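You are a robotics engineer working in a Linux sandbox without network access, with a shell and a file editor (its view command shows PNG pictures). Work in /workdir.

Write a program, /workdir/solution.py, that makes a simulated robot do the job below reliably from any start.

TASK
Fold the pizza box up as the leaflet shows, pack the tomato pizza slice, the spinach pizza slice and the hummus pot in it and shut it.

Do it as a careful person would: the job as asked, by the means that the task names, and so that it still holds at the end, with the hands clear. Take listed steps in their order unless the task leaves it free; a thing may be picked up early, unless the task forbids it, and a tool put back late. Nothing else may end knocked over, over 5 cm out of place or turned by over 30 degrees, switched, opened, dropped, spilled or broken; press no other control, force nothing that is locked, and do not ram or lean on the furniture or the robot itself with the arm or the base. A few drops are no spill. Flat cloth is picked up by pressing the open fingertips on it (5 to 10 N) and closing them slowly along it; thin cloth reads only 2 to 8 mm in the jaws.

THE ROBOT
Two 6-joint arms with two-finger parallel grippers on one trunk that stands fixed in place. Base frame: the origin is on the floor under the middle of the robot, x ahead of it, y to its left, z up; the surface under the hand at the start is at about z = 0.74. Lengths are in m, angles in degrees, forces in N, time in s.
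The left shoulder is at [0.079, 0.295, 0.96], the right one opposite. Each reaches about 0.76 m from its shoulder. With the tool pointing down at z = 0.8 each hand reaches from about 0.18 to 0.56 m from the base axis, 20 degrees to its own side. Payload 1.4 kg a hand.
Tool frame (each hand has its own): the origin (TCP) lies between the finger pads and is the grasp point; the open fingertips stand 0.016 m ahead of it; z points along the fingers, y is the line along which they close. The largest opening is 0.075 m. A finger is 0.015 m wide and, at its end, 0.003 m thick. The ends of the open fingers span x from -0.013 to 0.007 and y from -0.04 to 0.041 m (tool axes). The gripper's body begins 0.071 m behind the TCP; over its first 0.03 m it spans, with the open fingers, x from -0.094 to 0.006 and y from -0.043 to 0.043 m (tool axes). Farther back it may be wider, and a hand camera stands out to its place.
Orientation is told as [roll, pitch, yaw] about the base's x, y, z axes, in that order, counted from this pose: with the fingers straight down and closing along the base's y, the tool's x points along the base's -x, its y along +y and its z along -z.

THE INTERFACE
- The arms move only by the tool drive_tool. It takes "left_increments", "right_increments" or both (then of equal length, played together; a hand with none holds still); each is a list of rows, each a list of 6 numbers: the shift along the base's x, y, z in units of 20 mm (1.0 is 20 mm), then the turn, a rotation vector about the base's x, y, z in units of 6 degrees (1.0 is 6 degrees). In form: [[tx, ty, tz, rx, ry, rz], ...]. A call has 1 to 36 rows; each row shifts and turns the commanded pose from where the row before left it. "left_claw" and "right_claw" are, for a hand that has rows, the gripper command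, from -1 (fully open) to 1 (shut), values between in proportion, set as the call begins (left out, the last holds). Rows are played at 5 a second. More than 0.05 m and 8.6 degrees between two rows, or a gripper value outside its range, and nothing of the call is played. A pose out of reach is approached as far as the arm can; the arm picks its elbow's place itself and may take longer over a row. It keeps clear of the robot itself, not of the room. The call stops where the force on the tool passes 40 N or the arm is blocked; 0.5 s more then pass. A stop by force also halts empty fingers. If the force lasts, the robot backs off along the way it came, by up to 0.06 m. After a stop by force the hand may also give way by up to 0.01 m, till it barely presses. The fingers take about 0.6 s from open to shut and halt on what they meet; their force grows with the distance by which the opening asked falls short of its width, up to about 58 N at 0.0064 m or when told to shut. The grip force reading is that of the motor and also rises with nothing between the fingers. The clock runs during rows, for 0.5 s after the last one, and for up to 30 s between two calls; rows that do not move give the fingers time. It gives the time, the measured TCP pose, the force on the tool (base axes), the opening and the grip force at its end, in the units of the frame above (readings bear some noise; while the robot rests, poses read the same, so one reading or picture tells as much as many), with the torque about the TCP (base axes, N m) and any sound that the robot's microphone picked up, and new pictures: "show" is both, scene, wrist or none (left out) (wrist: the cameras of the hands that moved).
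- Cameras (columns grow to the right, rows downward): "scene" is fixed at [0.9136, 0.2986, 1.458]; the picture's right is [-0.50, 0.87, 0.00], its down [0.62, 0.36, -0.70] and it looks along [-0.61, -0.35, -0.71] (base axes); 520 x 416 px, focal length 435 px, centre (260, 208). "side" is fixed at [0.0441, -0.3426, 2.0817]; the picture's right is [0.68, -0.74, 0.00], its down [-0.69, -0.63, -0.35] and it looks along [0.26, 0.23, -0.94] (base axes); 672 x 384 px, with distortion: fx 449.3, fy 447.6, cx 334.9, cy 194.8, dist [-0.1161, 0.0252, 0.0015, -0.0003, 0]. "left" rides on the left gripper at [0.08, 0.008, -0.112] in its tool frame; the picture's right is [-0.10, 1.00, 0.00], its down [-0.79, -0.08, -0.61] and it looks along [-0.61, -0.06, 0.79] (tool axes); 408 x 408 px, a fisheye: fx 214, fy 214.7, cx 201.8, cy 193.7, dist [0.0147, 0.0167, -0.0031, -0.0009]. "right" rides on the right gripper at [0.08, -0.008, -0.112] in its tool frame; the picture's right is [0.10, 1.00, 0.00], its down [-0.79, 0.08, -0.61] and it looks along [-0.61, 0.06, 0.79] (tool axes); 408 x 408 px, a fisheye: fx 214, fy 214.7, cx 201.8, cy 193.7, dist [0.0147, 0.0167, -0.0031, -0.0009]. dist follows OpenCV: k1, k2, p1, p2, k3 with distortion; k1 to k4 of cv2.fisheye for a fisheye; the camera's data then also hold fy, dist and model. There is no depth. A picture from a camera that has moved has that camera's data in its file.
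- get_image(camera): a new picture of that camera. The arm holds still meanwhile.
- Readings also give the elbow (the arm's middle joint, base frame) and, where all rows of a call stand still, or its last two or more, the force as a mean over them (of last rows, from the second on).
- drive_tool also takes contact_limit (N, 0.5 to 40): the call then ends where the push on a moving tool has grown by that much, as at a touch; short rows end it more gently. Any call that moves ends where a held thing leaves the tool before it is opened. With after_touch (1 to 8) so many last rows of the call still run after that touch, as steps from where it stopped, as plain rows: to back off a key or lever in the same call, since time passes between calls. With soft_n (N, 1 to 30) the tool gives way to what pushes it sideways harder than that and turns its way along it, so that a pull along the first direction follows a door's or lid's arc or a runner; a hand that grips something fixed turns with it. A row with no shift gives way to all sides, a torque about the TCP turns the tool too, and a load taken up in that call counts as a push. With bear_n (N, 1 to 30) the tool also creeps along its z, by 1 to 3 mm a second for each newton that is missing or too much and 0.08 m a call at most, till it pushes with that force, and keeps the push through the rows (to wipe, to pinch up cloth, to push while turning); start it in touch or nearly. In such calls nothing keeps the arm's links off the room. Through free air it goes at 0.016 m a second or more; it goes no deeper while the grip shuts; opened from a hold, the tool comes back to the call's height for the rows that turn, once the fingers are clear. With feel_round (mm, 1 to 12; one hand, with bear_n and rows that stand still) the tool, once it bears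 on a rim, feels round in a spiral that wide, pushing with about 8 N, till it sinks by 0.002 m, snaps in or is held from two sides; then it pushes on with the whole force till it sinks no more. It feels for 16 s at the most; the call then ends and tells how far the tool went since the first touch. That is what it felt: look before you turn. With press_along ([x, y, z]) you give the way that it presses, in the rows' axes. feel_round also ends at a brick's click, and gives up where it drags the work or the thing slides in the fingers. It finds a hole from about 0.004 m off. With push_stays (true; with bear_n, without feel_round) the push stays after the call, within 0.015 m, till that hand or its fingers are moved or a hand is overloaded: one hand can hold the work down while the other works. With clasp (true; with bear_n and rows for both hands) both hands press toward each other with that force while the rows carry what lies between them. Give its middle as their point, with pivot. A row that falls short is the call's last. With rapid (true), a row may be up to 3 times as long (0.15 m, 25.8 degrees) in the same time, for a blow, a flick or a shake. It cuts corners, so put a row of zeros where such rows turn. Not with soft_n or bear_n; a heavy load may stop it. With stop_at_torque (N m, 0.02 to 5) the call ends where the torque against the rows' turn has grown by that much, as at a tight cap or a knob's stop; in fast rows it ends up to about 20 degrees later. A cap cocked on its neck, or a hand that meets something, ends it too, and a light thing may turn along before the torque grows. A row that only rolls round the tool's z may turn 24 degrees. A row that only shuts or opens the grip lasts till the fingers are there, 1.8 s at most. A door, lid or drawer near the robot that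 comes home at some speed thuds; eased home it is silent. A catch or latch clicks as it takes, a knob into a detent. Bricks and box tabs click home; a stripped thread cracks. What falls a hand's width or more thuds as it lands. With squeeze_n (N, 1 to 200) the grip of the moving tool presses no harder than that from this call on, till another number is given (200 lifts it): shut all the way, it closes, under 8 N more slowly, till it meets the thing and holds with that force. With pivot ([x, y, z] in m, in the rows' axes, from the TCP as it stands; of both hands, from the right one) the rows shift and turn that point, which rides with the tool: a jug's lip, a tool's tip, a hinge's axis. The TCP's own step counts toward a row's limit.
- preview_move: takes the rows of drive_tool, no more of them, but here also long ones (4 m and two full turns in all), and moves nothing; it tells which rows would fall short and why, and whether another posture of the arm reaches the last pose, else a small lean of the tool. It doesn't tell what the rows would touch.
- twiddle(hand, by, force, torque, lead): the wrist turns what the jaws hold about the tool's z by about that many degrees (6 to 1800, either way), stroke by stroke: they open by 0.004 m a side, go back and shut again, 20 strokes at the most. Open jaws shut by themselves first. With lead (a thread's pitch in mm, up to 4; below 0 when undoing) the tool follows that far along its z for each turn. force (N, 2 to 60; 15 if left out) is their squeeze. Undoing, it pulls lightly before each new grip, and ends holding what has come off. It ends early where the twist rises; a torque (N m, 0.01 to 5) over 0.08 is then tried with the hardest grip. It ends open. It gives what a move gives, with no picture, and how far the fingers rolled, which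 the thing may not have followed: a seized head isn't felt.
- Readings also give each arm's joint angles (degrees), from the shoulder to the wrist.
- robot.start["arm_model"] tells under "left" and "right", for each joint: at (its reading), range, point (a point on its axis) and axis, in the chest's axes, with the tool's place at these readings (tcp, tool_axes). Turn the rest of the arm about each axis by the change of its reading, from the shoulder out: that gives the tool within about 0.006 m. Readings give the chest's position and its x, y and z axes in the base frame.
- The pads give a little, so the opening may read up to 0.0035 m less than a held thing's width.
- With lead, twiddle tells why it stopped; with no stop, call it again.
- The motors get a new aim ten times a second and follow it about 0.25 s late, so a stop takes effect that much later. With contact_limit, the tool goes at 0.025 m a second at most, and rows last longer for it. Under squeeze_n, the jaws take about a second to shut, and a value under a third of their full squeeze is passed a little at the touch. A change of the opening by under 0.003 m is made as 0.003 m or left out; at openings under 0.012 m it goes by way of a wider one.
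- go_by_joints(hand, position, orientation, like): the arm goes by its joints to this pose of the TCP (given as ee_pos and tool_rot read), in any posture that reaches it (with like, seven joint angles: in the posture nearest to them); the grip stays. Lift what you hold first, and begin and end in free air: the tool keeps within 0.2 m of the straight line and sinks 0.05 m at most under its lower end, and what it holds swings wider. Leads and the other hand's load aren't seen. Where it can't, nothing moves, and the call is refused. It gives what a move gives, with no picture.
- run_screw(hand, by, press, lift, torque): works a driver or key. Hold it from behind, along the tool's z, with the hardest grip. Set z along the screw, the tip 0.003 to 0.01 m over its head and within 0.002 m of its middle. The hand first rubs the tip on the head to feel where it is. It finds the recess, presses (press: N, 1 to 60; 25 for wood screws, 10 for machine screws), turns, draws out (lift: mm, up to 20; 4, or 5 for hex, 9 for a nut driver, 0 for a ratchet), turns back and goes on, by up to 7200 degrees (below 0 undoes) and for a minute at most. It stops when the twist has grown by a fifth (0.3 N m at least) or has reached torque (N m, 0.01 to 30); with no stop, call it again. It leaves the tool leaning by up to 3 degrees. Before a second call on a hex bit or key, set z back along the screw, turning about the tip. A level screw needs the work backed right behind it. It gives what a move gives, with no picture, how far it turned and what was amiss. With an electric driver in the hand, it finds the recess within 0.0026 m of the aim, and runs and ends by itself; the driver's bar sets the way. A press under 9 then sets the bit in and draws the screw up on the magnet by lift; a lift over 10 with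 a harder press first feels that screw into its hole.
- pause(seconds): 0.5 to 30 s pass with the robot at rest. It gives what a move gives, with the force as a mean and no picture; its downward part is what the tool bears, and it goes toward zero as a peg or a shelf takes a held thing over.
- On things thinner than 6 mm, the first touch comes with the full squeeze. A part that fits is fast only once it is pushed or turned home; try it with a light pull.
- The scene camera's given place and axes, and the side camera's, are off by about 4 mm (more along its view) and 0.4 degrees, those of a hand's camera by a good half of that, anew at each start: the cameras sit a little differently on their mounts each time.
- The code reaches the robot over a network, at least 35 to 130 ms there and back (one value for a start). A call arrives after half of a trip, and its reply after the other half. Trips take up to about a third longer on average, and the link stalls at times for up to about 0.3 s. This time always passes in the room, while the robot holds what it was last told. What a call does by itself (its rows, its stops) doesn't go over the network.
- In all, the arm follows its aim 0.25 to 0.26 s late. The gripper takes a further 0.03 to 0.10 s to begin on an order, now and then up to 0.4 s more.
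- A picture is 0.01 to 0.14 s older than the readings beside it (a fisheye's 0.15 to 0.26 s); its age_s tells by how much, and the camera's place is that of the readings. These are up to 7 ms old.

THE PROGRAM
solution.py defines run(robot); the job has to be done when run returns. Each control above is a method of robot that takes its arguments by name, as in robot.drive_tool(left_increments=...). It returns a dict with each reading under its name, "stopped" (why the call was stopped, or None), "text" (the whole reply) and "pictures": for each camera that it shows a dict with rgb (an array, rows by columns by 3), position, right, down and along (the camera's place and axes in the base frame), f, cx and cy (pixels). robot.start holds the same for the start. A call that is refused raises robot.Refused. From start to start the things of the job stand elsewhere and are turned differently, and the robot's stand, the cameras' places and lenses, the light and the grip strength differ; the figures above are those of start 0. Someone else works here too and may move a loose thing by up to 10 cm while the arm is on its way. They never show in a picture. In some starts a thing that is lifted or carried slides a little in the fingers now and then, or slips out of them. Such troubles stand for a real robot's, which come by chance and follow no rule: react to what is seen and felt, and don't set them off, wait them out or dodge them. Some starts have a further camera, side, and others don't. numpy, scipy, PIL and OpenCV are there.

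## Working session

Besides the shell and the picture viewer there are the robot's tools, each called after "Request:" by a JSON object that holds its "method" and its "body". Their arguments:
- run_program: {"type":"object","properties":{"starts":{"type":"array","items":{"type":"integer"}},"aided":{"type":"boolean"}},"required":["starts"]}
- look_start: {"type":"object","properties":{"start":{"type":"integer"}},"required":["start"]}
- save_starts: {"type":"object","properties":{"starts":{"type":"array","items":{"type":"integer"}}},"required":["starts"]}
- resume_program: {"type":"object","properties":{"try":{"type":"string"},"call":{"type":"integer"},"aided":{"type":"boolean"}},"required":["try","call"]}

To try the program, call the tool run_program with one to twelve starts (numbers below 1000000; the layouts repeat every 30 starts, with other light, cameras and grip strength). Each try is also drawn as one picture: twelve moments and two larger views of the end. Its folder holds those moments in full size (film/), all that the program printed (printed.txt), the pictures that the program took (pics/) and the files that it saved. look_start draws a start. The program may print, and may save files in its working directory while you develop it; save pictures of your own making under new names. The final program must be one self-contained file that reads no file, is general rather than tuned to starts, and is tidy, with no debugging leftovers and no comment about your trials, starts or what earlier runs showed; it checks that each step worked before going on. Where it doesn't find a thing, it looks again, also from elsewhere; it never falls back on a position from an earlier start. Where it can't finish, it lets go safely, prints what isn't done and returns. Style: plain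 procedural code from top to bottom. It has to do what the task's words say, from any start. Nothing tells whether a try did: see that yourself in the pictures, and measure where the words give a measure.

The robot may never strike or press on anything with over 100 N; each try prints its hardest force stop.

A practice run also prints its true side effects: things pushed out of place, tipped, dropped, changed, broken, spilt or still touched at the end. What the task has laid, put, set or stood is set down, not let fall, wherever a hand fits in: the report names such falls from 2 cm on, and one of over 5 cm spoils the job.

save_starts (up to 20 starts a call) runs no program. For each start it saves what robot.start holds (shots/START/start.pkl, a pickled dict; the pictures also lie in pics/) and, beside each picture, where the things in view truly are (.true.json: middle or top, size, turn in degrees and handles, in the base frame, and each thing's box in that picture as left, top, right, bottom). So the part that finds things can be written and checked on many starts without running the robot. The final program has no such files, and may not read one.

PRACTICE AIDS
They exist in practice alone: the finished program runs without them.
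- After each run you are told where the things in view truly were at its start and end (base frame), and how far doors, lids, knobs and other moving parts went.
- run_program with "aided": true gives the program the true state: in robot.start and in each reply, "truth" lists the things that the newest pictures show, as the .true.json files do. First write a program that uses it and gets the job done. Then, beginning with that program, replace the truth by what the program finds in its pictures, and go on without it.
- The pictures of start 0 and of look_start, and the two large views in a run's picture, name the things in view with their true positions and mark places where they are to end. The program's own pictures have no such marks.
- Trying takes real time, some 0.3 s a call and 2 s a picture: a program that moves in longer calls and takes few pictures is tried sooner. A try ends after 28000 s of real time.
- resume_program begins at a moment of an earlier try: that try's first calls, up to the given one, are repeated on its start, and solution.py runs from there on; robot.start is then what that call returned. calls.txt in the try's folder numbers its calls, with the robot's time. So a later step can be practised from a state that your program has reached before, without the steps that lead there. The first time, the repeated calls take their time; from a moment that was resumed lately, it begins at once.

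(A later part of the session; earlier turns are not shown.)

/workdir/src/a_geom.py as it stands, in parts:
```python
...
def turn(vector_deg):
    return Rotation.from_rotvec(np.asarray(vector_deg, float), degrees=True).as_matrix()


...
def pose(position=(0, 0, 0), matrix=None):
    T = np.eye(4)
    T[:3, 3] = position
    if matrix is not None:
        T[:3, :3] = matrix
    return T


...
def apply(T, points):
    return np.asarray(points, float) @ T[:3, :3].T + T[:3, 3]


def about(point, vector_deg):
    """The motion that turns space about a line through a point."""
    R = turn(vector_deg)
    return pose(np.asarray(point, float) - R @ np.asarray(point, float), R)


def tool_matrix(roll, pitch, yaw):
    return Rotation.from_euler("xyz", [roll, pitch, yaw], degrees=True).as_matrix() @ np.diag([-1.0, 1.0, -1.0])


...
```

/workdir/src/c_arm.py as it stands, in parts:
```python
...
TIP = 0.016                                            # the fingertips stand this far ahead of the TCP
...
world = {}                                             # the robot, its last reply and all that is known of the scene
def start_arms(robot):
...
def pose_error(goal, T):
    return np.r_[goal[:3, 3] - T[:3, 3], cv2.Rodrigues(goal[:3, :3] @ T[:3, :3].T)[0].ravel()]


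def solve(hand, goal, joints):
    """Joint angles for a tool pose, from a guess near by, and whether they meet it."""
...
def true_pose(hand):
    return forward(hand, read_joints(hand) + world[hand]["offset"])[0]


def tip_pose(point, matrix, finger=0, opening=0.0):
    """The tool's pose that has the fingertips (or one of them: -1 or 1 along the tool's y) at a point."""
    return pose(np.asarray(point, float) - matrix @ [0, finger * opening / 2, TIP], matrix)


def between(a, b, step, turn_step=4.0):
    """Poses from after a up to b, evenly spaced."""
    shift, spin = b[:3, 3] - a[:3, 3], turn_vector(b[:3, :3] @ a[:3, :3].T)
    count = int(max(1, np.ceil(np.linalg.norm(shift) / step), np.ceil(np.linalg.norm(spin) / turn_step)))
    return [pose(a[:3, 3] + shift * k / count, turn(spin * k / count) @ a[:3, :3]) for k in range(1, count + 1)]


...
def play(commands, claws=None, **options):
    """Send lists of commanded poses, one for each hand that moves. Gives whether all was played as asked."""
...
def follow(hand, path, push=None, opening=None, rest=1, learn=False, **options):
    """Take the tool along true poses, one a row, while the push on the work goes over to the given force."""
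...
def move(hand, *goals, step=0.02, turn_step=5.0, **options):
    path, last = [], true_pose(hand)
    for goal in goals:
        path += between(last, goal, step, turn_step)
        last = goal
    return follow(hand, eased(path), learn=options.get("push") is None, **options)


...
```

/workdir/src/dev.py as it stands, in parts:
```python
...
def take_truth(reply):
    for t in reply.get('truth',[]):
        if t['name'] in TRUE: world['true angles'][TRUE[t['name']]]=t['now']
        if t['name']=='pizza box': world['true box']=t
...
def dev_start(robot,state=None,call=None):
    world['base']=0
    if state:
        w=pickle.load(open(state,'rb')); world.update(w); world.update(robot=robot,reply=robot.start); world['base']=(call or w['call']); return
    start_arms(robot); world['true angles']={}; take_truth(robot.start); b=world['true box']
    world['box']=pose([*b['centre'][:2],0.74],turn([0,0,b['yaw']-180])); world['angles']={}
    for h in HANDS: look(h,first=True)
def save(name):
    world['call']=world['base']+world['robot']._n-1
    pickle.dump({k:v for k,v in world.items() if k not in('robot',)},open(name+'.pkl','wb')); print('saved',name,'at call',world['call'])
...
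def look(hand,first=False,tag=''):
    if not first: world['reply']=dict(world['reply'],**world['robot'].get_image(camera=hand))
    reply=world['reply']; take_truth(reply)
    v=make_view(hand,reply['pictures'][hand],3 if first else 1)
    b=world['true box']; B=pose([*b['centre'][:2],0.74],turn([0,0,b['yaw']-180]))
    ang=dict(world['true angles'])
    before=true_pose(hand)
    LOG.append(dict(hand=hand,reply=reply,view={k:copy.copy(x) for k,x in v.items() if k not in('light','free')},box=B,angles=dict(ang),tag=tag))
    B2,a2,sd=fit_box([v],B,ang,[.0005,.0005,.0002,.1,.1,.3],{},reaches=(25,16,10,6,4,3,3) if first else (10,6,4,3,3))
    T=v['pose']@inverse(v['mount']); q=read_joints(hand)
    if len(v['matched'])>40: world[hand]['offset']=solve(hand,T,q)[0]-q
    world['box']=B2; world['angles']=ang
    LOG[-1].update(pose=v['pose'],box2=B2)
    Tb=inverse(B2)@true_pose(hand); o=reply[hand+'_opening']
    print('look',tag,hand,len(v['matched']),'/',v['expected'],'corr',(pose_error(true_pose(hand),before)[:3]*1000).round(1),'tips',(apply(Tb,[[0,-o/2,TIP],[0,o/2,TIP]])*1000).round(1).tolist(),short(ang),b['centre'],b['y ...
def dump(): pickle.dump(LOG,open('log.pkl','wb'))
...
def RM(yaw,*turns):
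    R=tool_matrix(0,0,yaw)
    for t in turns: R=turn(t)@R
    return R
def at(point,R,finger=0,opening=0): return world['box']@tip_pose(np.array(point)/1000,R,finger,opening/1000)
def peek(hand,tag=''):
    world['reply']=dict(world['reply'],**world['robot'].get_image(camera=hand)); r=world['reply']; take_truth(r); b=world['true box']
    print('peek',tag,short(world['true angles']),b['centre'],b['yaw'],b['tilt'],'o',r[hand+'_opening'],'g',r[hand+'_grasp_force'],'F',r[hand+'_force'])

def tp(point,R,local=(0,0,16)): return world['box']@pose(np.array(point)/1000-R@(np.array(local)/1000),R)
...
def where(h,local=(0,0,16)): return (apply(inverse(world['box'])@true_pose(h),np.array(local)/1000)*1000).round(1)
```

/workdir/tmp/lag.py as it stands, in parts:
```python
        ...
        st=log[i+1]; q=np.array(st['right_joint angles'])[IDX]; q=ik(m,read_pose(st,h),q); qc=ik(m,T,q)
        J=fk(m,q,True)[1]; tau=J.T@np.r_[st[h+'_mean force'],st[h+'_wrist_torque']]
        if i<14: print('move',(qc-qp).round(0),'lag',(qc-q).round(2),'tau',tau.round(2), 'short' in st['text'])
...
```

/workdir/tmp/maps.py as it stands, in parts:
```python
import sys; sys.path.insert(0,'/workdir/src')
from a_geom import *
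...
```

Request:
{"method": "run_program", "body": {"starts": [0], "aided": true}}

```text
start 0: the program ran to its end; ended at 130 s after 54 calls; force stops 0; side effects: pz box is still touched; pz box roll is still touched; pz box inner is still touched; picture: runs/015_start0/film.png
truly, at the start (base frame, m): pizza box middle [0.342, -0.09, 0.741], turned 169.0 degrees; tomato pizza slice middle [0.26, 0.268, 0.748], turned 170.0 degrees; pizza box inside top [0.342, -0.092, 0.743], turned 169.0 degrees; spinach pizza slice middle [0.411, 0.136, 0.748], turned -100.0 degrees; hummus pot middle [0.58, 0.241, 0.75], turned 59.0 degrees; pan support middle [0.359, 0.294, 0.781], turned 90.0 degrees; pan support middle [0.403, 0.294, 0.781], turned 90.0 degrees; pan support middle [0.447, 0.294, 0.781], turned 90.0 degrees; pizza box right side middle [0.228, -0.068, 0.741], turned to 0.0 degrees (shut 90.0, open 0.0); drying block middle [0.425, 0.308, 0.752], turned -90.0 degrees; pizza box right front ear middle [0.249, 0.037, 0.741], turned to -0.0 degrees (shut 90.0, open 0.0); pan support middle [0.491, 0.294, 0.781], turned 90.0 degrees; pizza box right back ear middle [0.208, -0.172, 0.741], turned to 0.0 degrees (shut 90.0, open 0.0); pizza box front wall middle [0.363, 0.014, 0.741], turned to -0.0 degrees (shut 90.0, open 0.0); pizza box back wall middle [0.322, -0.195, 0.741], turned to -0.0 degrees (shut 90.0, open 0.0); pizza box wall top middle [0.368, 0.041, 0.741], turned to -0.0 degrees (shut 90.0, open 0.0)
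truly, at the end (base frame, m): pizza box middle [0.35, -0.093, 0.741], turned 168.0 degrees; tomato pizza slice middle [0.26, 0.268, 0.748], turned 170.0 degrees; pizza box inside top [0.35, -0.094, 0.743], turned 168.0 degrees; spinach pizza slice middle [0.411, 0.136, 0.748], turned -100.0 degrees; hummus pot middle [0.58, 0.241, 0.75], turned 59.0 degrees; pizza box front wall middle [0.373, 0.011, 0.741], turned to 0.0 degrees (shut 90.0, open 0.0); pizza box wall top middle [0.378, 0.039, 0.741], turned to -0.2 degrees (shut 90.0, open 0.0); pizza box left side middle [0.464, -0.117, 0.743], turned to 4.1 degrees (shut 90.0, open 0.0); pizza box inner wall middle [0.384, 0.065, 0.741], turned to 0.2 degrees (shut 90.0, open 0.0); pizza box left back ear middle [0.442, -0.22, 0.743], turned to 0.1 degrees (shut 90.0, open 0.0); pizza box left front ear middle [0.486, -0.012, 0.743], turned to 0.0 degrees (shut 90.0, open 0.0); pizza box right front ear middle [0.259, 0.036, 0.742], turned to 0.4 degrees (shut 90.0, open 0.0); pizza box back wall middle [0.328, -0.197, 0.741], turned to 0.0 degrees (shut 90.0, open 0.0); pizza box right side middle [0.237, -0.069, 0.741], turned to 0.0 degrees (shut 90.0, open 0.0); pizza box left lid wing middle [0.41, -0.321, 0.742], turned to 0.0 degrees (shut 90.0, open 0.0); pizza box lid middle [0.307, -0.295, 0.742], turned to -0.0 degrees (shut 90.0, open 0.0)
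truly, parts that move: pizza box right side turns from 90 (shut) to 0 (open) degrees: 0 at the start, 0 to 0 on the way, 0 at the end; pizza box right front ear turns from 90 (shut) to 0 (open) degrees: -0 at the start, -0 to 0.5 on the way, 0.4 at the end; pizza box right back ear turns from 90 (shut) to 0 (open) degrees: 0 at the start, 0 to 0 on the way, 0 at the end; pizza box front wall turns from 90 (shut) to 0 (open) degrees: -0 at the start, -0 to 0.5 on the way, 0 at the end; pizza box back wall turns from 90 (shut) to 0 (open) degrees: -0 at the start, -0.8 to 0.1 on the way, 0 at the end; pizza box wall top turns from 90 (shut) to 0 (open) degrees: -0 at the start, -0.2 to -0 on the way, -0.2 at the end; pizza box left side turns from 90 (shut) to 0 (open) degrees: 0 at the start, 0 to 18.2 on the way, 4.1 at the end; pizza box left back ear turns from 90 (shut) to 0 (open) degrees: 0 at the start, 0 to 0.1 on the way, 0.1 at the end
 tips [[139.8, -1.8, 1.1], [89.5, -1.6, 4.0]] {} [0.35, -0.092, 0.741] 169.0 0 F [4.4, 1.0, 19.2] g 11.7
peek rolled {'far side': 2.4} [0.354, -0.094, 0.741] 169.0 0 o 0.0 g 30.9 F [0.0, 0.4, 16.5]
peek open {'far side': 2.7} [0.353, -0.094, 0.741] 169.0 0 o 0.0742 g 0.2 F [3.8, -2.3, 4.7]
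look  right 95 / 113 corr [-0.4  1.4 -1.8] tips [[158.4, -36.4, 19.8], [158.4, -36.4, 19.8]] {'far side': 3.0} [0.354, -0.094, 0.741] 169.0 0 F [0.5, -0.4, 2.5] g 43.6
look  left 114 / 126 corr [ 2.6  4.6 -4. ] tips [[22.5, 61.1, 22.7], [23.2, 136.1, 23.0]] {'far side': 3.0} [0.354, -0.094, 0.741] 169.0 0 F [-0.6, 0.9, 2.6] g 0.0
look  right 75 / 94 corr [-0.6  0.9 -1.4] tips [[151.5, -39.6, 1.4], [151.5, -39.6, 1.4]] {'far side': 3.0} [0.354, -0.094, 0.741] 169.0 0 F [10.3, 3.0, -2.1] g 44.9
saved ready at call 24
peek 17 {'far side': 3.0} [0.354, -0.094, 0.741] 169.0 0 o 0.0 g 44.8 F [9.0, 1.0, -2.3]
[139.5 -40.5   1.4]
peek 60 {'near front ear': 0.5, 'front': 0.5, 'back': -0.8, 'far side': 18.2} [0.351, -0.093, 0.742] 168.0 0 o 0.0 g 44.8 F [13.9, 0.7, -4.4]
[131.1 -42.1  15.4]
peek at 75 {'near front ear': 0.5, 'far side': 4.1} [0.35, -0.093, 0.741] 168.0 0 o 0.0 g 44.5 F [10.2, 2.3, -2.2]
peek back 15 {'near front ear': 0.5, 'far side': 4.1} [0.35, -0.093, 0.741] 168.0 0 o 0.0 g 44.2 F [-10.3, -2.8, 2.3]
peek at 90 {'near front ear': 0.5, 'far side': 4.1} [0.35, -0.093, 0.741] 168.0 0 o 0.0 g 44.9 F [9.8, 2.1, -2.4]
peek back 20 {'near front ear': 0.5, 'far side': 4.1} [0.35, -0.093, 0.741] 168.0 0 o 0.0 g 44.5 F [-12.3, -2.5, 1.7]
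peek at 90 {'near front ear': 0.5, 'far side': 4.1} [0.35, -0.093, 0.741] 168.0 0 o 0.0 g 44.8 F [9.5, 2.0, -1.9]
peek back 20 {'near front ear': 0.4, 'far side': 4.1} [0.35, -0.093, 0.741] 168.0 0 o 0.0 g 44.5 F [-11.5, -2.8, 1.5]
peek at 105 {'near front ear': 0.4, 'far side': 4.1} [0.35, -0.093, 0.741] 168.0 0 o 0.0 g 44.5 F [9.5, 2.4, -2.1]
peek back 35 {'near front ear': 0.4, 'far side': 4.1} [0.35, -0.093, 0.741] 168.0 0 o 0.0 g 44.0 F [-11.0, -2.2, 1.3]
peek at 120 {'near front ear': 0.4, 'far side': 4.1} [0.35, -0.093, 0.741] 168.0 0 o 0.0 g 44.4 F [9.0, 1.9, -2.0]
peek back 50 {'near front ear': 0.4, 'far side': 4.1} [0.35, -0.093, 0.741] 168.0 0 o 0.0 g 44.6 F [-10.3, -2.5, 1.0]
peek at 135 {'near front ear': 0.4, 'far side': 4.1} [0.35, -0.093, 0.741] 168.0 0 o 0.0 g 44.8 F [8.5, 2.6, -1.8]
peek back 65 {'near front ear': 0.4, 'far side': 4.1} [0.35, -0.093, 0.741] 168.0 0 o 0.0 g 44.5 F [-10.4, -2.7, 1.5]
saved end at call 54
```

```bash
cd /workdir; head -8 runs/015_start0/printed.txt; cat runs/015_start0/calls.txt | head -30 | tr '\n' ';'
```

```text
look  left 231 / 235 corr [-0.9  0.   2.6] tips [[-69.3, 266.4, 220.5], [-84.7, 339.7, 219.2]] {} [0.342, -0.09, 0.741] 169.0 0 F [-0.1, 0.6, -1.0] g 0.0
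look  right 325 / 363 corr [-3.2  4.6 -0.8] tips [[-78.9, -21.6, 224.6], [-97.5, 51.0, 227.1]] {} [0.342, -0.09, 0.741] 169.0 0 F [-0.7, -0.1, 0.0] g 0.1
look  right 147 / 159 corr [ 0.8 -3.9  1.5] tips [[165.2, -3.2, 61.1], [90.2, -3.1, 63.9]] {} [0.342, -0.09, 0.741] 169.0 0 F [-1.3, 0.4, 2.2] g 0.1
look  right 108 / 137 corr [ 1.4 -2.8  0.1] tips [[167.1, -1.3, 9.7], [92.2, -1.3, 11.9]] {} [0.342, -0.09, 0.741] 169.0 0 F [-0.1, -1.4, 2.7] g 0.1
   err [-3.1  1.3 -2.1]
   err [-0.4  1.4  0.3]
saved hover at call 8
   err [ 0.4  1.  -1.6]
1 5.5 s drive_tool;2 5.6 s get_image;3 8.3 s drive_tool;4 8.3 s get_image;5 9.6 s drive_tool;6 11.0 s drive_tool;7 12.2 s drive_tool;8 13.3 s drive_tool;9 15.3 s drive_tool;10 17.3 s drive_tool;11 24.3 s drive_tool;12 24.4 s get_image;13 30.3 s drive_tool;14 30.4 s get_image;15 32.0 s drive_tool;16 32.1 s get_image;17 38.9 s drive_tool;18 39.0 s get_image;19 44.0 s drive_tool;20 44.1 s get_image;21 46.6 s drive_tool;22 48.4 s drive_tool;23 50.4 s drive_tool;24 50.5 s get_image;25 52.7 s drive_tool;26 52.8 s get_image;27 56.8 s drive_tool;28 56.9 s get_image;29 59.1 s drive_tool;30 59.2 s get_image;
```

```bash
cd /workdir; cat > solution.py <<'E'
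import sys; sys.path.insert(0,'/workdir/src')
from dev import *
c,s=(lambda f:np.cos(np.radians(f))),(lambda f:np.sin(np.radians(f)))
def run(robot):
    dev_start(robot,'/workdir/runs/015_start0/hover.pkl')
    h='right'; o='left'; sq,pr=16,24
    R=RM(90,[0,2,0])
    G=lambda z: at([89,0,z],R,1,75)
    move(h,G(3),step=0.003,push=[0,0,0])
    follow(h,[G(3)]*4,push=[0,0,-pr],rest=2)
    play({h:[world[h]['command']]*8},{h:0.0},squeeze_n=sq); look(h,tag='closed')
    T0=true_pose(h); w=world['reply'][h+'_opening']; piv=apply(T0,[0,w/2,TIP]); ax=-world['box'][:3,1]
    P=lambda a: about(piv,ax*a)@T0
    for a0 in range(0,48,8):
        follow(h,[P(a0+a) for a in (2,4,6,8)],push=[0,0,-pr]); r=world['reply']; print(a0+8,r[h+'_opening'],r[h+'_grasp_force'],r[h+'_force'],r[h+'_wrist_torque'])
        if world['reply'][h+'_opening']<0.03: return
    peek(h,'rolled'); save('rolled')
    follow(h,[true_pose(h)]*3,push=[0,0,0],opening=0.075,squeeze_n=200); peek(h,'open')
    R=RM(0,[0,3,0]); L=(7,0,16)
    move(h,pose([0,0,0.05])@true_pose(h),tp([160,-40,60],R,L),tp([155,-40,20],R,L),opening=0.0); look(h)
    H=lambda z: tp([20,95,z],RM(0))
    move(o,H(100),H(25)); look(o); move(o,H(3),step=0.005); follow(o,[H(3)]*4,push=[0,0,-20]); 
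    move(h,tp([145,-40,4],R,L),step=0.005); look(h)
    save('ready')
    B=world['box'][:3,:3]
    edge=lambda f: tp([91.5+49*c(f),-40,49*s(f)-10],R,L)
    move(h,edge(17),step=0.002); peek(h,'17'); print(where(h,L))
    for f0 in (17,32,47):
        fs=f0+np.arange(0,16,3)
        follow(h,[edge(f) for f in fs],push=[B@[-8*c(f)-2*s(f),0,-8*s(f)+2*c(f)] for f in fs]); peek(h,str(fs[-1])); print(where(h,L))
    arc=lambda f,r=40: tp([91.5+r*c(f),-40,1.3+r*s(f)],R,L)
    last=55
    for top,wait in ((75,0),(90,0),(90,20),(105,0),(120,0),(135,0)):
        follow(h,[arc(f) for f in np.arange(last,top+1,4)]); peek(h,f'at {top}')
        if wait: robot.pause(seconds=wait)
        if top==105: robot.get_image(camera='scene')
        last=max(15,top-70)
        follow(h,[arc(f) for f in np.arange(top,last-1,-5)]); peek(h,f'back {last}')
    save('end')
    dump()
E
```

```text
(no output)
```

Request:
{"method": "resume_program", "body": {"try": "runs/015_start0", "call": 8, "aided": true}}

```text
start 0: the program ran to its end; ended at 139 s after 55 calls; force stops 0; side effects: pz box is still touched; pz box roll is still touched; picture: runs/016_start0/film.png
truly, at the start (base frame, m): pizza box middle [0.342, -0.09, 0.741], turned 169.0 degrees; tomato pizza slice middle [0.26, 0.268, 0.748], turned 170.0 degrees; pizza box inside top [0.342, -0.092, 0.743], turned 169.0 degrees; spinach pizza slice middle [0.411, 0.136, 0.748], turned -100.0 degrees; hummus pot middle [0.58, 0.241, 0.75], turned 59.0 degrees; pan support middle [0.359, 0.294, 0.781], turned 90.0 degrees; pan support middle [0.403, 0.294, 0.781], turned 90.0 degrees; pan support middle [0.447, 0.294, 0.781], turned 90.0 degrees; pizza box right side middle [0.228, -0.068, 0.741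], turned to 0.0 degrees (shut 90.0, open 0.0); drying block middle [0.425, 0.308, 0.752], turned -90.0 degrees; pizza box right front ear middle [0.249, 0.037, 0.741], turned to -0.0 degrees (shut 90.0, open 0.0); pan support middle [0.491, 0.294, 0.781], turned 90.0 degrees; pizza box right back ear middle [0.208, -0.172, 0.741], turned to 0.0 degrees (shut 90.0, open 0.0); pizza box front wall middle [0.363, 0.014, 0.741], turned to -0.0 degrees (shut 90.0, open 0.0); pizza box back wall middle [0.322, -0.195, 0.741], turned to -0.0 degrees (shut 90.0, open 0.0); pizza box wall top middle [0.368, 0.041, 0.741], turned to -0.0 degrees (shut 90.0, open 0.0)
truly, at the end (base frame, m): pizza box middle [0.345, -0.09, 0.741], turned 168.0 degrees; tomato pizza slice middle [0.26, 0.268, 0.748], turned 170.0 degrees; pizza box inside top [0.345, -0.091, 0.743], turned 168.0 degrees; spinach pizza slice middle [0.411, 0.136, 0.748], turned -100.0 degrees; hummus pot middle [0.58, 0.241, 0.75], turned 59.0 degrees; pizza box front wall middle [0.368, 0.014, 0.741], turned to -0.0 degrees (shut 90.0, open 0.0); pizza box wall top middle [0.374, 0.041, 0.741], turned to -0.4 degrees (shut 90.0, open 0.0); pizza box left side middle [0.458, -0.114, 0.748], turned to 15.0 degrees (shut 90.0, open 0.0); pizza box inner wall middle [0.379, 0.068, 0.741], turned to 0.4 degrees (shut 90.0, open 0.0); pizza box left back ear middle [0.436, -0.217, 0.748], turned to 0.1 degrees (shut 90.0, open 0.0); pizza box left front ear middle [0.481, -0.009, 0.748], turned to 0.0 degrees (shut 90.0, open 0.0); pizza box right front ear middle [0.255, 0.04, 0.742], turned to 0.1 degrees (shut 90.0, open 0.0); pizza box back wall middle [0.323, -0.194, 0.741], turned to 0.0 degrees (shut 90.0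, open 0.0); pizza box right side middle [0.232, -0.065, 0.741], turned to 0.0 degrees (shut 90.0, open 0.0); pizza box left lid wing middle [0.405, -0.318, 0.742], turned to 0.0 degrees (shut 90.0, open 0.0); pizza box lid middle [0.302, -0.292, 0.742], turned to -0.0 degrees (shut 90.0, open 0.0)
truly, parts that move: pizza box right side turns from 90 (shut) to 0 (open) degrees: 0 at the start, 0 to 0 on the way, 0 at the end; pizza box right front ear turns from 90 (shut) to 0 (open) degrees: -0 at the start, -0 to 0.1 on the way, 0.1 at the end; pizza box right back ear turns from 90 (shut) to 0 (open) degrees: 0 at the start, 0 to 0 on the way, 0 at the end; pizza box front wall turns from 90 (shut) to 0 (open) degrees: -0 at the start, -0 to 0.1 on the way, -0 at the end; pizza box back wall turns from 90 (shut) to 0 (open) degrees: -0 at the start, -0 to 0.1 on the way, 0 at the end; pizza box wall top turns from 90 (shut) to 0 (open) degrees: -0 at the start, -0.4 to -0 on the way, -0.4 at the end; pizza box left side turns from 90 (shut) to 0 (open) degrees: 0 at the start, 0 to 46.9 on the way, 15 at the end; pizza box left back ear turns from 90 (shut) to 0 (open) degrees: 0 at the start, 0 to 0.1 on the way, 0.1 at the end
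62.9, -36.4, 19.1], [162.9, -36.4, 19.1]] {'far side': 18.7} [0.349, -0.092, 0.741] 169.0 0 F [-0.7, -0.7, 3.5] g 44.3
look  left 99 / 138 corr [ 1.8  3.8 -3.8] tips [[21.9, 60.8, 23.1], [22.8, 135.8, 23.4]] {'far side': 18.7} [0.349, -0.092, 0.741] 169.0 0 F [-0.7, -0.3, 2.9] g 0.0
look  right 57 / 87 corr [-0.7 -0.1 -1.2] tips [[150.5, -41.4, 0.4], [150.5, -41.4, 0.4]] {'far side': 18.7, 'inner': 0.3} [0.349, -0.092, 0.741] 169.0 0 F [12.0, 2.4, -2.3] g 44.9
saved ready at call 29
peek 17 {'far side': 18.7, 'inner': 0.3} [0.349, -0.092, 0.741] 169.0 0 o 0.0 g 45.3 F [12.6, 1.4, -2.2]
[140.5 -41.2   1. ]
peek 32 {'top': -0.3, 'far side': 30.6, 'inner': 0.4} [0.346, -0.09, 0.741] 168.0 0 o 0.0 g 44.7 F [15.1, 0.5, -0.8]
[124.8 -44.1  11.4]
peek 47 {'top': -0.3, 'far side': 37.5, 'inner': 0.4} [0.346, -0.09, 0.741] 168.0 0 o 0.0 g 44.4 F [15.2, 0.0, -0.2]
[121.7 -44.2  16.1]
peek 62 {'top': -0.3, 'far side': 41.6, 'inner': 0.4} [0.345, -0.09, 0.741] 168.0 0 o 0.0 g 44.7 F [15.4, -0.3, -0.5]
[120.1 -44.3  18.9]
peek at 75 {'top': -0.3, 'far side': 19.7, 'inner': 0.4} [0.345, -0.09, 0.741] 168.0 0 o 0.0 g 44.5 F [8.8, 2.9, -2.6]
peek back 15 {'top': -0.3, 'far side': 13.6, 'inner': 0.4} [0.345, -0.09, 0.741] 168.0 0 o 0.0 g 45.1 F [-10.3, -1.9, 1.9]
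peek at 90 {'top': -0.3, 'far side': 15.0, 'inner': 0.4} [0.345, -0.09, 0.741] 168.0 0 o 0.0 g 44.5 F [8.8, 2.1, -1.7]
peek back 20 {'top': -0.3, 'far side': 15.0, 'inner': 0.4} [0.345, -0.09, 0.741] 168.0 0 o 0.0 g 43.9 F [-10.8, -2.7, 1.0]
peek at 90 {'top': -0.3, 'far side': 15.0, 'inner': 0.4} [0.345, -0.09, 0.741] 168.0 0 o 0.0 g 44.5 F [9.7, 1.8, -1.4]
peek back 20 {'top': -0.4, 'far side': 15.0, 'inner': 0.4} [0.345, -0.09, 0.741] 168.0 0 o 0.0 g 44.9 F [-9.9, -2.5, 1.6]
peek at 105 {'top': -0.4, 'far side': 15.0, 'inner': 0.4} [0.345, -0.09, 0.741] 168.0 0 o 0.0 g 44.6 F [8.6, 2.5, -2.3]
peek back 35 {'top': -0.4, 'far side': 15.0, 'inner': 0.4} [0.345, -0.09, 0.741] 168.0 0 o 0.0 g 44.5 F [-11.5, -2.3, 1.3]
peek at 120 {'top': -0.4, 'far side': 15.0, 'inner': 0.4} [0.345, -0.09, 0.741] 168.0 0 o 0.0 g 44.3 F [9.3, 1.5, -2.1]
peek back 50 {'top': -0.4, 'far side': 15.0, 'inner': 0.4} [0.345, -0.09, 0.741] 168.0 0 o 0.0 g 44.3 F [-10.4, -2.4, 0.6]
peek at 135 {'top': -0.4, 'far side': 15.0, 'inner': 0.4} [0.345, -0.09, 0.741] 168.0 0 o 0.0 g 44.3 F [8.6, 2.1, -2.6]
peek back 65 {'top': -0.4, 'far side': 15.0, 'inner': 0.4} [0.345, -0.09, 0.741] 168.0 0 o 0.0 g 44.3 F [-11.6, -2.1, 0.8]
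saved end at call 63
```

```bash
cd /workdir; head -12 runs/016_start0/printed.txt
```

```text
look closed right 92 / 106 corr [ 1.8 -1.7  1.8] tips [[139.9, -0.9, 0.6], [89.6, -0.7, 3.4]] {} [0.35, -0.092, 0.741] 169.0 0 F [-2.1, -1.3, 22.9] g 12.0
8 0.0499 11.1 [6.3, 0.4, 21.5] [0.21, 0.7, 0.06]
16 0.0496 16.1 [5.8, 0.1, 21.8] [0.21, 0.72, 0.08]
24 0.049 12.7 [5.1, -0.7, 22.8] [0.22, 0.63, 0.06]
32 0.0453 10.8 [4.1, -1.2, 22.1] [0.18, 0.52, 0.08]
40 0.0451 10.4 [3.9, -0.4, 21.9] [0.26, 0.46, 0.0]
48 0.0451 10.6 [1.2, -0.4, 27.7] [0.41, 0.44, -0.08]
peek rolled {'far side': 46.9} [0.349, -0.092, 0.741] 169.0 0 o 0.0451 g 10.6 F [1.2, -0.4, 27.7]
saved rolled at call 19
peek open {'far side': 18.7} [0.349, -0.092, 0.741] 169.0 0 o 0.0747 g 0.1 F [-0.9, -4.6, 4.5]
look  right 70 / 109 corr [-0.9  1.1 -2.4] tips [[162.9, -36.4, 19.1], [162.9, -36.4, 19.1]] {'far side': 18.7} [0.349, -0.092, 0.741] 169.0 0 F [-0.7, -0.7, 3.5] g 44.3
look  left 99 / 138 corr [ 1.8  3.8 -3.8] tips [[21.9, 60.8, 23.1], [22.8, 135.8, 23.4]] {'far side': 18.7} [0.349, -0.092, 0.741] 169.0 0 F [-0.7, -0.3, 2.9] g 0.0
```

```bash
cd /workdir; cat > solution.py <<'E'
import sys; sys.path.insert(0,'/workdir/src')
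from dev import *
c,s=(lambda f:np.cos(np.radians(f))),(lambda f:np.sin(np.radians(f)))
def run(robot):
    dev_start(robot,'/workdir/runs/016_start0/ready.pkl')
    h='right'; o='left'
    R=RM(0,[0,3,0]); L=(7,0,16)
    B=world['box'][:3,:3]
    follow(o,[true_pose(o)]*3,push=[0,0,-25])
    def track():
        b=world['true box']; world['box']=pose([*b['centre'][:2],0.74],turn([0,0,b['yaw']-180]))
    def go(u,z,F,n=4,tag=''):
        path=between(true_pose(h),tp([91.5+u,-40,z],R,L),1,360); a=true_pose(h); b=path[-1]
        follow(h,between(a,b,np.linalg.norm(b[:3,3]-a[:3,3])/n+1e-6,360),push=B@np.array([F[0],0,F[1]])); 
        world['reply']=dict(world['reply'],**robot.get_image(camera=h)); take_truth(world['reply']); track()
        p=where(h,L)-[91.5,0,0]; print(tag,(u,z),F,'->',p,world['true angles']['far side'],world['reply'][h+'_force'],world['true box']['centre'])
    go(47,4,(-3,0)); go(42,13,(-8,0)); go(36,20,(-8,0)); go(28,25,(-8,0)); go(18,28,(-8,0)); go(10,30,(-8,0))
    go(42,14,(0,0),n=8,tag='back')
    go(36,20,(-6,0)); go(20,28,(-8,0)); go(10,30,(-8,0)); go(1,32,(-8,0)); robot.get_image(camera='scene')
    go(40,20,(0,0),n=8,tag='back')
    go(20,28,(-6,0));go(1,32,(-8,0)); go(-8,32,(-8,0));go(-14,32,(-8,0));
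    save('bent')
    go(36,20,(0,0),n=8,tag='back')
    robot.pause(seconds=20); peek(h)
    save('end')
    dump()
E
```

```text
(no output)
```

Request:
{"method": "resume_program", "body": {"try": "runs/016_start0", "call": 29, "aided": true}}

```text
start 0: the program ran to its end; ended at 114 s after 38 calls; force stops 0; side effects: pz box is still touched; pz box roll is still touched; pz box left side is still touched; picture: runs/017_start0/film.png
truly, at the start (base frame, m): pizza box middle [0.342, -0.09, 0.741], turned 169.0 degrees; tomato pizza slice middle [0.26, 0.268, 0.748], turned 170.0 degrees; pizza box inside top [0.342, -0.092, 0.743], turned 169.0 degrees; spinach pizza slice middle [0.411, 0.136, 0.748], turned -100.0 degrees; hummus pot middle [0.58, 0.241, 0.75], turned 59.0 degrees; pan support middle [0.359, 0.294, 0.781], turned 90.0 degrees; pan support middle [0.403, 0.294, 0.781], turned 90.0 degrees; pan support middle [0.447, 0.294, 0.781], turned 90.0 degrees; pizza box right side middle [0.228, -0.068, 0.741], turned to 0.0 degrees (shut 90.0, open 0.0); drying block middle [0.425, 0.308, 0.752], turned -90.0 degrees; pizza box right front ear middle [0.249, 0.037, 0.741], turned to -0.0 degrees (shut 90.0, open 0.0); pan support middle [0.491, 0.294, 0.781], turned 90.0 degrees; pizza box right back ear middle [0.208, -0.172, 0.741], turned to 0.0 degrees (shut 90.0, open 0.0); pizza box front wall middle [0.363, 0.014, 0.741], turned to -0.0 degrees (shut 90.0, open 0.0); pizza box back wall middle [0.322, -0.195, 0.741], turned to -0.0 degrees (shut 90.0, open 0.0); pizza box wall top middle [0.368, 0.041, 0.741], turned to -0.0 degrees (shut 90.0, open 0.0)
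truly, at the end (base frame, m): pizza box middle [0.348, -0.091, 0.741], turned 169.0 degrees; tomato pizza slice middle [0.26, 0.268, 0.748], turned 170.0 degrees; pizza box inside top [0.348, -0.093, 0.743], turned 169.0 degrees; spinach pizza slice middle [0.411, 0.136, 0.748], turned -100.0 degrees; hummus pot middle [0.58, 0.241, 0.75], turned 59.0 degrees; pizza box front wall middle [0.369, 0.013, 0.741], turned to -0.0 degrees (shut 90.0, open 0.0); pizza box wall top middle [0.374, 0.04, 0.741], turned to -0.3 degrees (shut 90.0, open 0.0); pizza box left side middle [0.459, -0.113, 0.753], turned to 26.9 degrees (shut 90.0, open 0.0); pizza box inner wall middle [0.38, 0.067, 0.741], turned to 0.4 degrees (shut 90.0, open 0.0); pizza box left back ear middle [0.439, -0.217, 0.752], turned to -1.1 degrees (shut 90.0, open 0.0); pizza box left front ear middle [0.48, -0.008, 0.752], turned to -1.0 degrees (shut 90.0, open 0.0); pizza box right front ear middle [0.255, 0.037, 0.742], turned to 0.0 degrees (shut 90.0, open 0.0); pizza box back wall middle [0.327, -0.195, 0.741], turned to 0.0 degrees (shut 90.0, open 0.0); pizza box right side middle [0.234, -0.068, 0.741], turned to 0.0 degrees (shut 90.0, open 0.0); pizza box left lid wing middle [0.411, -0.318, 0.742], turned to 0.0 degrees (shut 90.0, open 0.0); pizza box lid middle [0.307, -0.294, 0.742], turned to -0.0 degrees (shut 90.0, open 0.0)
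truly, parts that move: pizza box right side turns from 90 (shut) to 0 (open) degrees: 0 at the start, 0 to 0 on the way, 0 at the end; pizza box right front ear turns from 90 (shut) to 0 (open) degrees: -0 at the start, -0 to -0 on the way, 0 at the end; pizza box right back ear turns from 90 (shut) to 0 (open) degrees: 0 at the start, 0 to 0 on the way, 0 at the end; pizza box front wall turns from 90 (shut) to 0 (open) degrees: -0 at the start, -0 to 0.1 on the way, -0 at the end; pizza box back wall turns from 90 (shut) to 0 (open) degrees: -0 at the start, -0 to 0.1 on the way, 0 at the end; pizza box wall top turns from 90 (shut) to 0 (open) degrees: -0 at the start, -0.3 to -0 on the way, -0.3 at the end; pizza box left side turns from 90 (shut) to 0 (open) degrees: 0 at the start, 0 to 137.9 on the way, 26.9 at the end; pizza box left back ear turns from 90 (shut) to 0 (open) degrees: 0 at the start, -7 to 0.1 on the way, -1.1 at the end
 (47, 4) (-3, 0) -> [ 43.6 -40.7   1.4] 18.8 [13.9, 1.9, -2.6] [0.349, -0.092, 0.741]
 (42, 13) (-8, 0) -> [ 36.3 -41.1  13.8] 34.7 [15.0, -0.7, -1.8] [0.349, -0.092, 0.741]
 (36, 20) (-8, 0) -> [ 30.2 -42.2  21.2] 45.8 [15.0, -0.9, -0.8] [0.349, -0.091, 0.741]
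 (28, 25) (-8, 0) -> [ 17.4 -42.5  30.4] 65.4 [13.5, 0.3, 1.0] [0.349, -0.091, 0.741]
 (18, 28) (-8, 0) -> [ -3.3 -44.7  27.5] 91.8 [13.5, 1.3, -1.8] [0.349, -0.091, 0.741]
 (10, 30) (-8, 0) -> [-13.9 -46.8  33.1] 111.1 [11.9, 0.5, -0.3] [0.349, -0.091, 0.741]
back (42, 14) (0, 0) -> [ 41.4 -40.5  15.7] 60.3 [-12.0, -1.9, 2.0] [0.349, -0.091, 0.741]
 (36, 20) (-6, 0) -> [  2.7 -43.2  17.2] 79.2 [10.7, 2.6, -1.5] [0.349, -0.091, 0.741]
 (20, 28) (-8, 0) -> [ -9.  -47.8  29.5] 104.6 [10.7, 1.1, -2.7] [0.349, -0.091, 0.741]
 (10, 30) (-8, 0) -> [-28.3 -50.   33.1] 132.2 [11.4, -0.2, -1.9] [0.348, -0.091, 0.741]
 (1, 32) (-8, 0) -> [-34.3 -51.7  36.1] 135.2 [11.0, 0.5, -0.5] [0.348, -0.091, 0.741]
back (40, 20) (0, 0) -> [ 43.  -40.1  20. ] 76.2 [-12.1, -2.2, 0.7] [0.348, -0.091, 0.741]
 (20, 28) (-6, 0) -> [ -3.9 -45.   26. ] 96.4 [11.3, 1.3, -2.5] [0.348, -0.091, 0.741]
 (1, 32) (-8, 0) -> [-30.6 -49.2  32.6] 134.5 [10.1, 0.6, -1.3] [0.348, -0.091, 0.741]
 (-8, 32) (-8, 0) -> [-35.8 -49.9  35.2] 136.3 [10.5, 0.1, -1.1] [0.348, -0.091, 0.741]
 (-14, 32) (-8, 0) -> [-39.  -50.   35.8] 137.9 [11.2, 0.2, 0.1] [0.348, -0.091, 0.741]
saved bent at call 63
back (36, 20) (0, 0) -> [ 21.4 -42.9  22.2] 28.6 [-13.6, -1.4, 1.6] [0.348, -0.091, 0.741]
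peek  {'top': -0.3, 'far side': 26.9, 'far back ear': -1.1, 'far front ear': -1.0, 'inner': 0.4} [0.348, -0.091, 0.741] 169.0 0 o 0.0 g 44.5 F [-13.6, -1.4, 1.6]
saved end at call 67
```

```bash
cd /workdir; head -4 runs/017_start0/printed.txt
```

```text
 (47, 4) (-3, 0) -> [ 43.6 -40.7   1.4] 18.8 [13.9, 1.9, -2.6] [0.349, -0.092, 0.741]
 (42, 13) (-8, 0) -> [ 36.3 -41.1  13.8] 34.7 [15.0, -0.7, -1.8] [0.349, -0.092, 0.741]
 (36, 20) (-8, 0) -> [ 30.2 -42.2  21.2] 45.8 [15.0, -0.9, -0.8] [0.349, -0.091, 0.741]
 (28, 25) (-8, 0) -> [ 17.4 -42.5  30.4] 65.4 [13.5, 0.3, 1.0] [0.349, -0.091, 0.741]
```

```bash
cd /workdir; cat tmp/maps.py | head -40; cat > tmp/lay.py <<'E'
import json,glob,numpy as np
def truth(s):
    d={}
    for f in sorted(glob.glob(f'/workdir/shots/{s}/pics/*.true.json')):
        j=json.load(open(f))
        for t in (j if isinstance(j,list) else j['things']):
            if t['name']=='leaflet' and t['centre'][1]>0.3: continue
            d.setdefault(t['name'],t)
    return d
if __name__=='__main__':
  for s in range(30):
    d=truth(s); b=d['pizza box']; g=lambda n:(d[n]['centre'][:2],int(d[n]['yaw'])) if n in d else None
    print(s,b['centre'][:2],int((b['yaw'])%360-180),'leaf',g('leaflet'),'T',g('tomato pizza slice'),'S',g('spinach pizza slice'),'H',g('hummus pot')[0] if g('hummus pot') else None,'rack',g('drying block'))
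E
python3 tmp/lay.py | tr -d '(),'
```

```text
import sys; sys.path.insert(0,'/workdir/src')
from a_geom import *
import pickle,json,glob
X,Y=np.mgrid[0.95:0.05:-0.003,0.5:-0.7:-0.003]
P=np.stack([X,Y,X*0+0.74],-1)
ims=[]
for i in range(30):
    st=pickle.load(open(f'shots/{i}/start.pkl','rb'))
    os=[]
    for c in ('side',):
        pic=st['pictures'][c]; os.append(sample(pic['rgb'],project(pic,apply(inverse(camera_pose(pic)),P))))
    o=os[0][:,:,::-1].copy()
    for x in (0.2,0.4,0.6,0.8): cv2.line(o,(0,int((0.95-x)/.003)),(12,int((0.95-x)/.003)),(0,0,255))
    for y in (0.3,0,-0.3): cv2.circle(o,(int((0.5-y)/.003),296),4,(0,0,255),-1)
    cv2.putText(o,str(i),(15,20),0,0.7,(0,0,255),2); ims.append(o)
    T={}
    for f in glob.glob(f'shots/{i}/pics/*.true.json'):
        for t in json.load(open(f))['things']: T[t['name']]=t
    print(i,[ (n,T[n]['centre'][:2],T[n]['yaw']) for n in ('leaflet','drying block','small enamel disc') if n in T],end=' | ')
cv2.imwrite('tmp/a.png',np.vstack([np.hstack(ims[r:r+5]) for r in range(0,30,5)]))
0 [0.342 -0.09] -11 leaf None T [0.26 0.268] 170 S [0.411 0.136] -100 H [0.58 0.241] rack [0.425 0.308] -90
1 [0.458 -0.256] -16 leaf None T [0.575 0.103] 177 S [0.463 0.088] 120 H [0.353 0.138] rack None
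2 [0.433 -0.16] 18 leaf None T [0.351 0.131] -61 S [0.591 0.051] -79 H [0.64 -0.034] rack None
3 [0.407 -0.19] -5 leaf None T [0.272 0.158] 161 S [0.474 0.101] -12 H [0.616 0.213] rack None
4 [0.491 -0.015] 22 leaf None T [0.382 0.283] -16 S [0.521 0.248] -113 H [0.633 0.173] rack None
5 [0.397 -0.103] 21 leaf None T [0.259 0.2] 24 S [0.404 0.176] 72 H [0.589 0.119] rack [0.425 0.308] -90
6 [0.467 -0.195] -17 leaf None T [0.413 0.104] 150 S [0.582 0.051] -97 H [0.722 0.125] rack None
7 [0.459 -0.171] -20 leaf None T [0.36 0.145] -29 S [0.687 0.049] 29 H [0.591 0.056] rack None
8 [0.424 -0.109] 20 leaf None T [0.349 0.16] -122 S [0.502 0.089] -116 H [0.645 0.088] rack None
9 [0.452 -0.178] -11 leaf None T [0.363 0.098] 111 S [0.496 0.054] -104 H [0.601 0.039] rack [0.525 0.158] -90
10 [0.498 -0.061] 5 leaf None T [0.418 0.335] -42 S [0.636 0.198] 4 H [0.441 0.215] rack None
11 [0.367 -0.184] 9 leaf None T [0.42 0.155] -94 S [0.541 0.013] 45 H [0.601 0.128] rack None
12 [0.511 -0.16] -21 leaf None T [0.342 0.173] 49 S [0.495 0.155] -18 H [0.624 0.238] rack None
13 [0.488 -0.26] 9 leaf None T [0.54 0.026] 126 S [0.686 -0.092] -175 H [0.653 0.013] rack None
14 [0.429 -0.143] -39 leaf None T [0.331 0.203] 167 S [0.458 0.129] -101 H [0.589 0.051] rack [0.475 0.258] -90
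15 [0.363 -0.054] 15 leaf None T [0.342 0.187] -78 S [0.25 0.279] -95 H [0.462 0.172] rack None
16 [0.474 -0.191] -8 leaf None T [0.316 0.094] 41 S [0.451 0.049] -80 H [0.309 0.248] rack [0.475 0.258] -90
17 [0.4 -0.163] 9 leaf None T [0.333 0.171] 178 S [0.435 0.13] -134 H [0.595 0.078] rack None
18 [0.464 -0.076] -11 leaf None T [0.352 0.223] 156 S [0.751 0.155] -111 H [0.64 0.117] rack [0.525 0.258] -90
19 [0.503 -0.166] 0 leaf None T [0.398 0.042] 162 S [0.504 0.083] -33 H [0.64 0.05] rack None
20 [0.453 -0.101] 7 leaf None T [0.373 0.178] -4 S [0.525 0.131] -103 H [0.601 0.21] rack None
21 [0.339 -0.117] -14 leaf None T [0.302 0.148] -65 S [0.447 0.133] 21 H [0.57 0.214] rack None
22 [0.411 0.02] -7 leaf None T [0.315 0.29] -130 S [0.534 0.253] -93 H [0.688 0.189] rack None
23 [0.428 -0.204] -24 leaf None T [0.379 0.079] -173 S [0.566 0.077] 176 H [0.717 0.188] rack None
24 [0.509 -0.148] -27 leaf None T [0.4 0.105] 125 S [0.59 0.11] -100 H [0.741 0.125] rack [0.575 0.208] -90
25 [0.476 -0.189] -1 leaf None T [0.337 0.105] 10 S [0.475 0.074] -115 H [0.62 0.035] rack None
26 [0.434 -0.175] -24 leaf None T [0.307 0.162] 53 S [0.509 0.075] -88 H [0.605 0.158] rack None
27 [0.471 -0.19] -4 leaf None T [0.321 0.158] -88 S [0.345 0.068] -112 H [0.519 0.144] rack [0.475 0.258] -90
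28 [0.387 -0.124] 4 leaf None T [0.326 0.181] -153 S [0.573 0.091] 11 H [0.711 0.115] rack None
29 [0.452 -0.122] -24 leaf None T [0.383 0.239] -170 S [0.574 0.12] 164 H [0.374 0.123] rack None
```

```bash
cd /workdir; cat > tmp/reach.py <<'E'
import pickle,sys,numpy as np
sys.path.insert(0,'/workdir/src')
from dev import *
class R: start=pickle.load(open('/workdir/shots/0/start.pkl','rb'))
start_arms(R)
def ik(h,T):
    a=world[h]; best=None
    az=np.degrees(np.arctan2(T[1,3]-a['points'][0][1],T[0,3]-a['points'][0][0]))
    for q6 in (-90,0,90):
        q=np.array([az*(1 if h=='right' else -1),45,90,45,90,q6]); q,ok=solve(h,T,q)
        q[5]=(q[5]+180)%360-180
        m=np.minimum(q-a['range'][:,0],a['range'][:,1]-q).min()
        if ok and (best is None or m>best[0]): best=(m,q)
    return best
if __name__=='__main__':
    print(world['left']['axes'].round(2),world['left']['range'])
    h='right'
    for yaw in (0,90,-90):
      for tilt in (-20,-10,0,10,20,30,45):
        ok=[]
        for r in np.arange(0.1,0.8,0.02):
            b=ik(h,tip_pose([0.06+r,-0.3,0.745],turn([0,-tilt,0])@tool_matrix(0,0,yaw)))
            if b and b[0]>3 and b[1][2]<165: ok.append(r)
        print('yaw',yaw,'tilt',tilt,np.round([min(ok),max(ok)],2) if ok else None, ik(h,tip_pose([0.06+max(ok),-0.3,0.745],turn([0,-tilt,0])@tool_matrix(0,0,yaw)))[1] if ok else '')
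E
python3 tmp/reach.py
```

```text
[[ 0.    0.   -1.  ]
 [ 0.24  0.97  0.  ]
 [ 0.24  0.97  0.  ]
 [ 0.24  0.97  0.  ]
 [ 0.97 -0.24  0.  ]
 [ 0.    0.01  1.  ]] [[-148.  173.]
 [ -88.  118.]
 [   2.  175.]
 [ -88.   88.]
 [   2.  178.]
 [-118.  118.]]
yaw 0 tilt -20 [0.1  0.38] [ 0.02 70.59 50.96 78.45 90.    0.  ]
yaw 0 tilt -10 [0.1  0.44] [ 0.02 77.19 33.15 79.67 90.    0.  ]
yaw 0 tilt 0 [0.1  0.48] [ 0.02 74.08 36.78 69.14 90.01  0.  ]
yaw 0 tilt 10 [0.16 0.52] [ 0.02 71.24 41.63 57.13 90.01  0.  ]
yaw 0 tilt 20 [0.2  0.58] [ 0.02 82.47 19.88 57.65 90.01  0.  ]
yaw 0 tilt 30 [0.24 0.62] [ 0.02 78.75 30.14 41.11 90.01  0.  ]
yaw 0 tilt 45 [0.3  0.68] [ 0.02 81.66 31.43 21.9  90.01  0.  ]
yaw 90 tilt -20 [0.1  0.42] [  5.24  69.23  50.13  80.56  88.22 -85.09]
yaw 90 tilt -10 [0.1  0.48] [  4.94  75.74  34.33  79.89  89.15 -85.15]
yaw 90 tilt 0 [0.14 0.52] [  4.86  72.99  38.98  68.03  90.01 -85.15]
yaw 90 tilt 10 [0.2  0.56] [  4.79  71.21  43.44  55.38  90.83 -85.3 ]
yaw 90 tilt 20 [0.24 0.62] [  4.54  83.31  21.57  55.18  91.55 -85.75]
yaw 90 tilt 30 [0.28 0.66] [  4.45  83.93  24.58  41.56  92.22 -86.16]
yaw 90 tilt 45 [0.32 0.7 ] [  4.43  80.64  40.8   13.65  93.13 -86.88]
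yaw -90 tilt -20 [0.1  0.42] [-5.18 69.18 50.23 80.51 91.78 85.11]
yaw -90 tilt -10 [0.1  0.48] [-4.89 75.65 34.51 79.8  90.86 85.17]
yaw -90 tilt 0 [0.14 0.52] [-4.81 72.92 39.13 67.96 90.01 85.17]
yaw -90 tilt 10 [0.2  0.56] [-4.73 71.15 43.57 55.31 89.18 85.32]
yaw -90 tilt 20 [0.24 0.62] [-4.49 83.11 21.98 54.96 88.47 85.77]
yaw -90 tilt 30 [0.28 0.66] [-4.4  83.79 24.89 41.4  87.8  86.17]
yaw -90 tilt 45 [0.32 0.7 ] [-4.38 80.6  40.89 13.59 86.9  86.89]
```

```bash
cd /workdir; cat > tmp/reach2.py <<'E'
from reach import *
h='right'
for r in np.arange(0.1,0.62,0.04):
    ok=[]
    for tilt in range(-70,75,5):
        b=ik(h,tip_pose([0.06+r,-0.3,0.745],turn([0,-tilt,0])@tool_matrix(0,0,90)))
        if b and b[0]>1.5 and b[1][2]<168: ok.append(tilt)
    print(round(r,2),(min(ok),max(ok)) if ok else None)
E
cd tmp; python3 reach2.py; cd ..; cat > solution.py <<'E'
import sys; sys.path.insert(0,'/workdir/src')
from dev import *
def run(robot):
    start_arms(robot); h='right'
    for y in (-0.1,-0.3,-0.42):
      for yaw,tilt in ((90,0),(90,-35),(0,0),(90,25)):
        R=turn([0,-tilt,0])@tool_matrix(0,0,yaw); rows=[]; last=world[h]['command']
        xs=np.arange(0.33,0.12,-0.01)
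        for T in [tip_pose([0.36,y,0.85],R),tip_pose([0.34,y,0.742],R)]+[tip_pose([x,y,0.742],R) for x in xs]:
            e=pose_error(T,last); rows.append(np.r_[e[:3]/.02,np.degrees(e[3:])/6].round(4).tolist()); last=T
        t=robot.preview_move(right_increments=rows)
        print(y,yaw,tilt,t['text'][:330].replace('\n',' | '))
    print(t.keys())
E
```

```text
0.1 (-70, 70)
0.14 (-70, 70)
0.18 (-60, 10)
0.22 (-55, 20)
0.26 (-45, 30)
0.3 (-40, 40)
0.34 (-35, 50)
0.38 (-25, 55)
0.42 (-20, 60)
0.46 (-15, 65)
0.5 (-5, 70)
0.54 (5, 70)
0.58 (15, 70)
```

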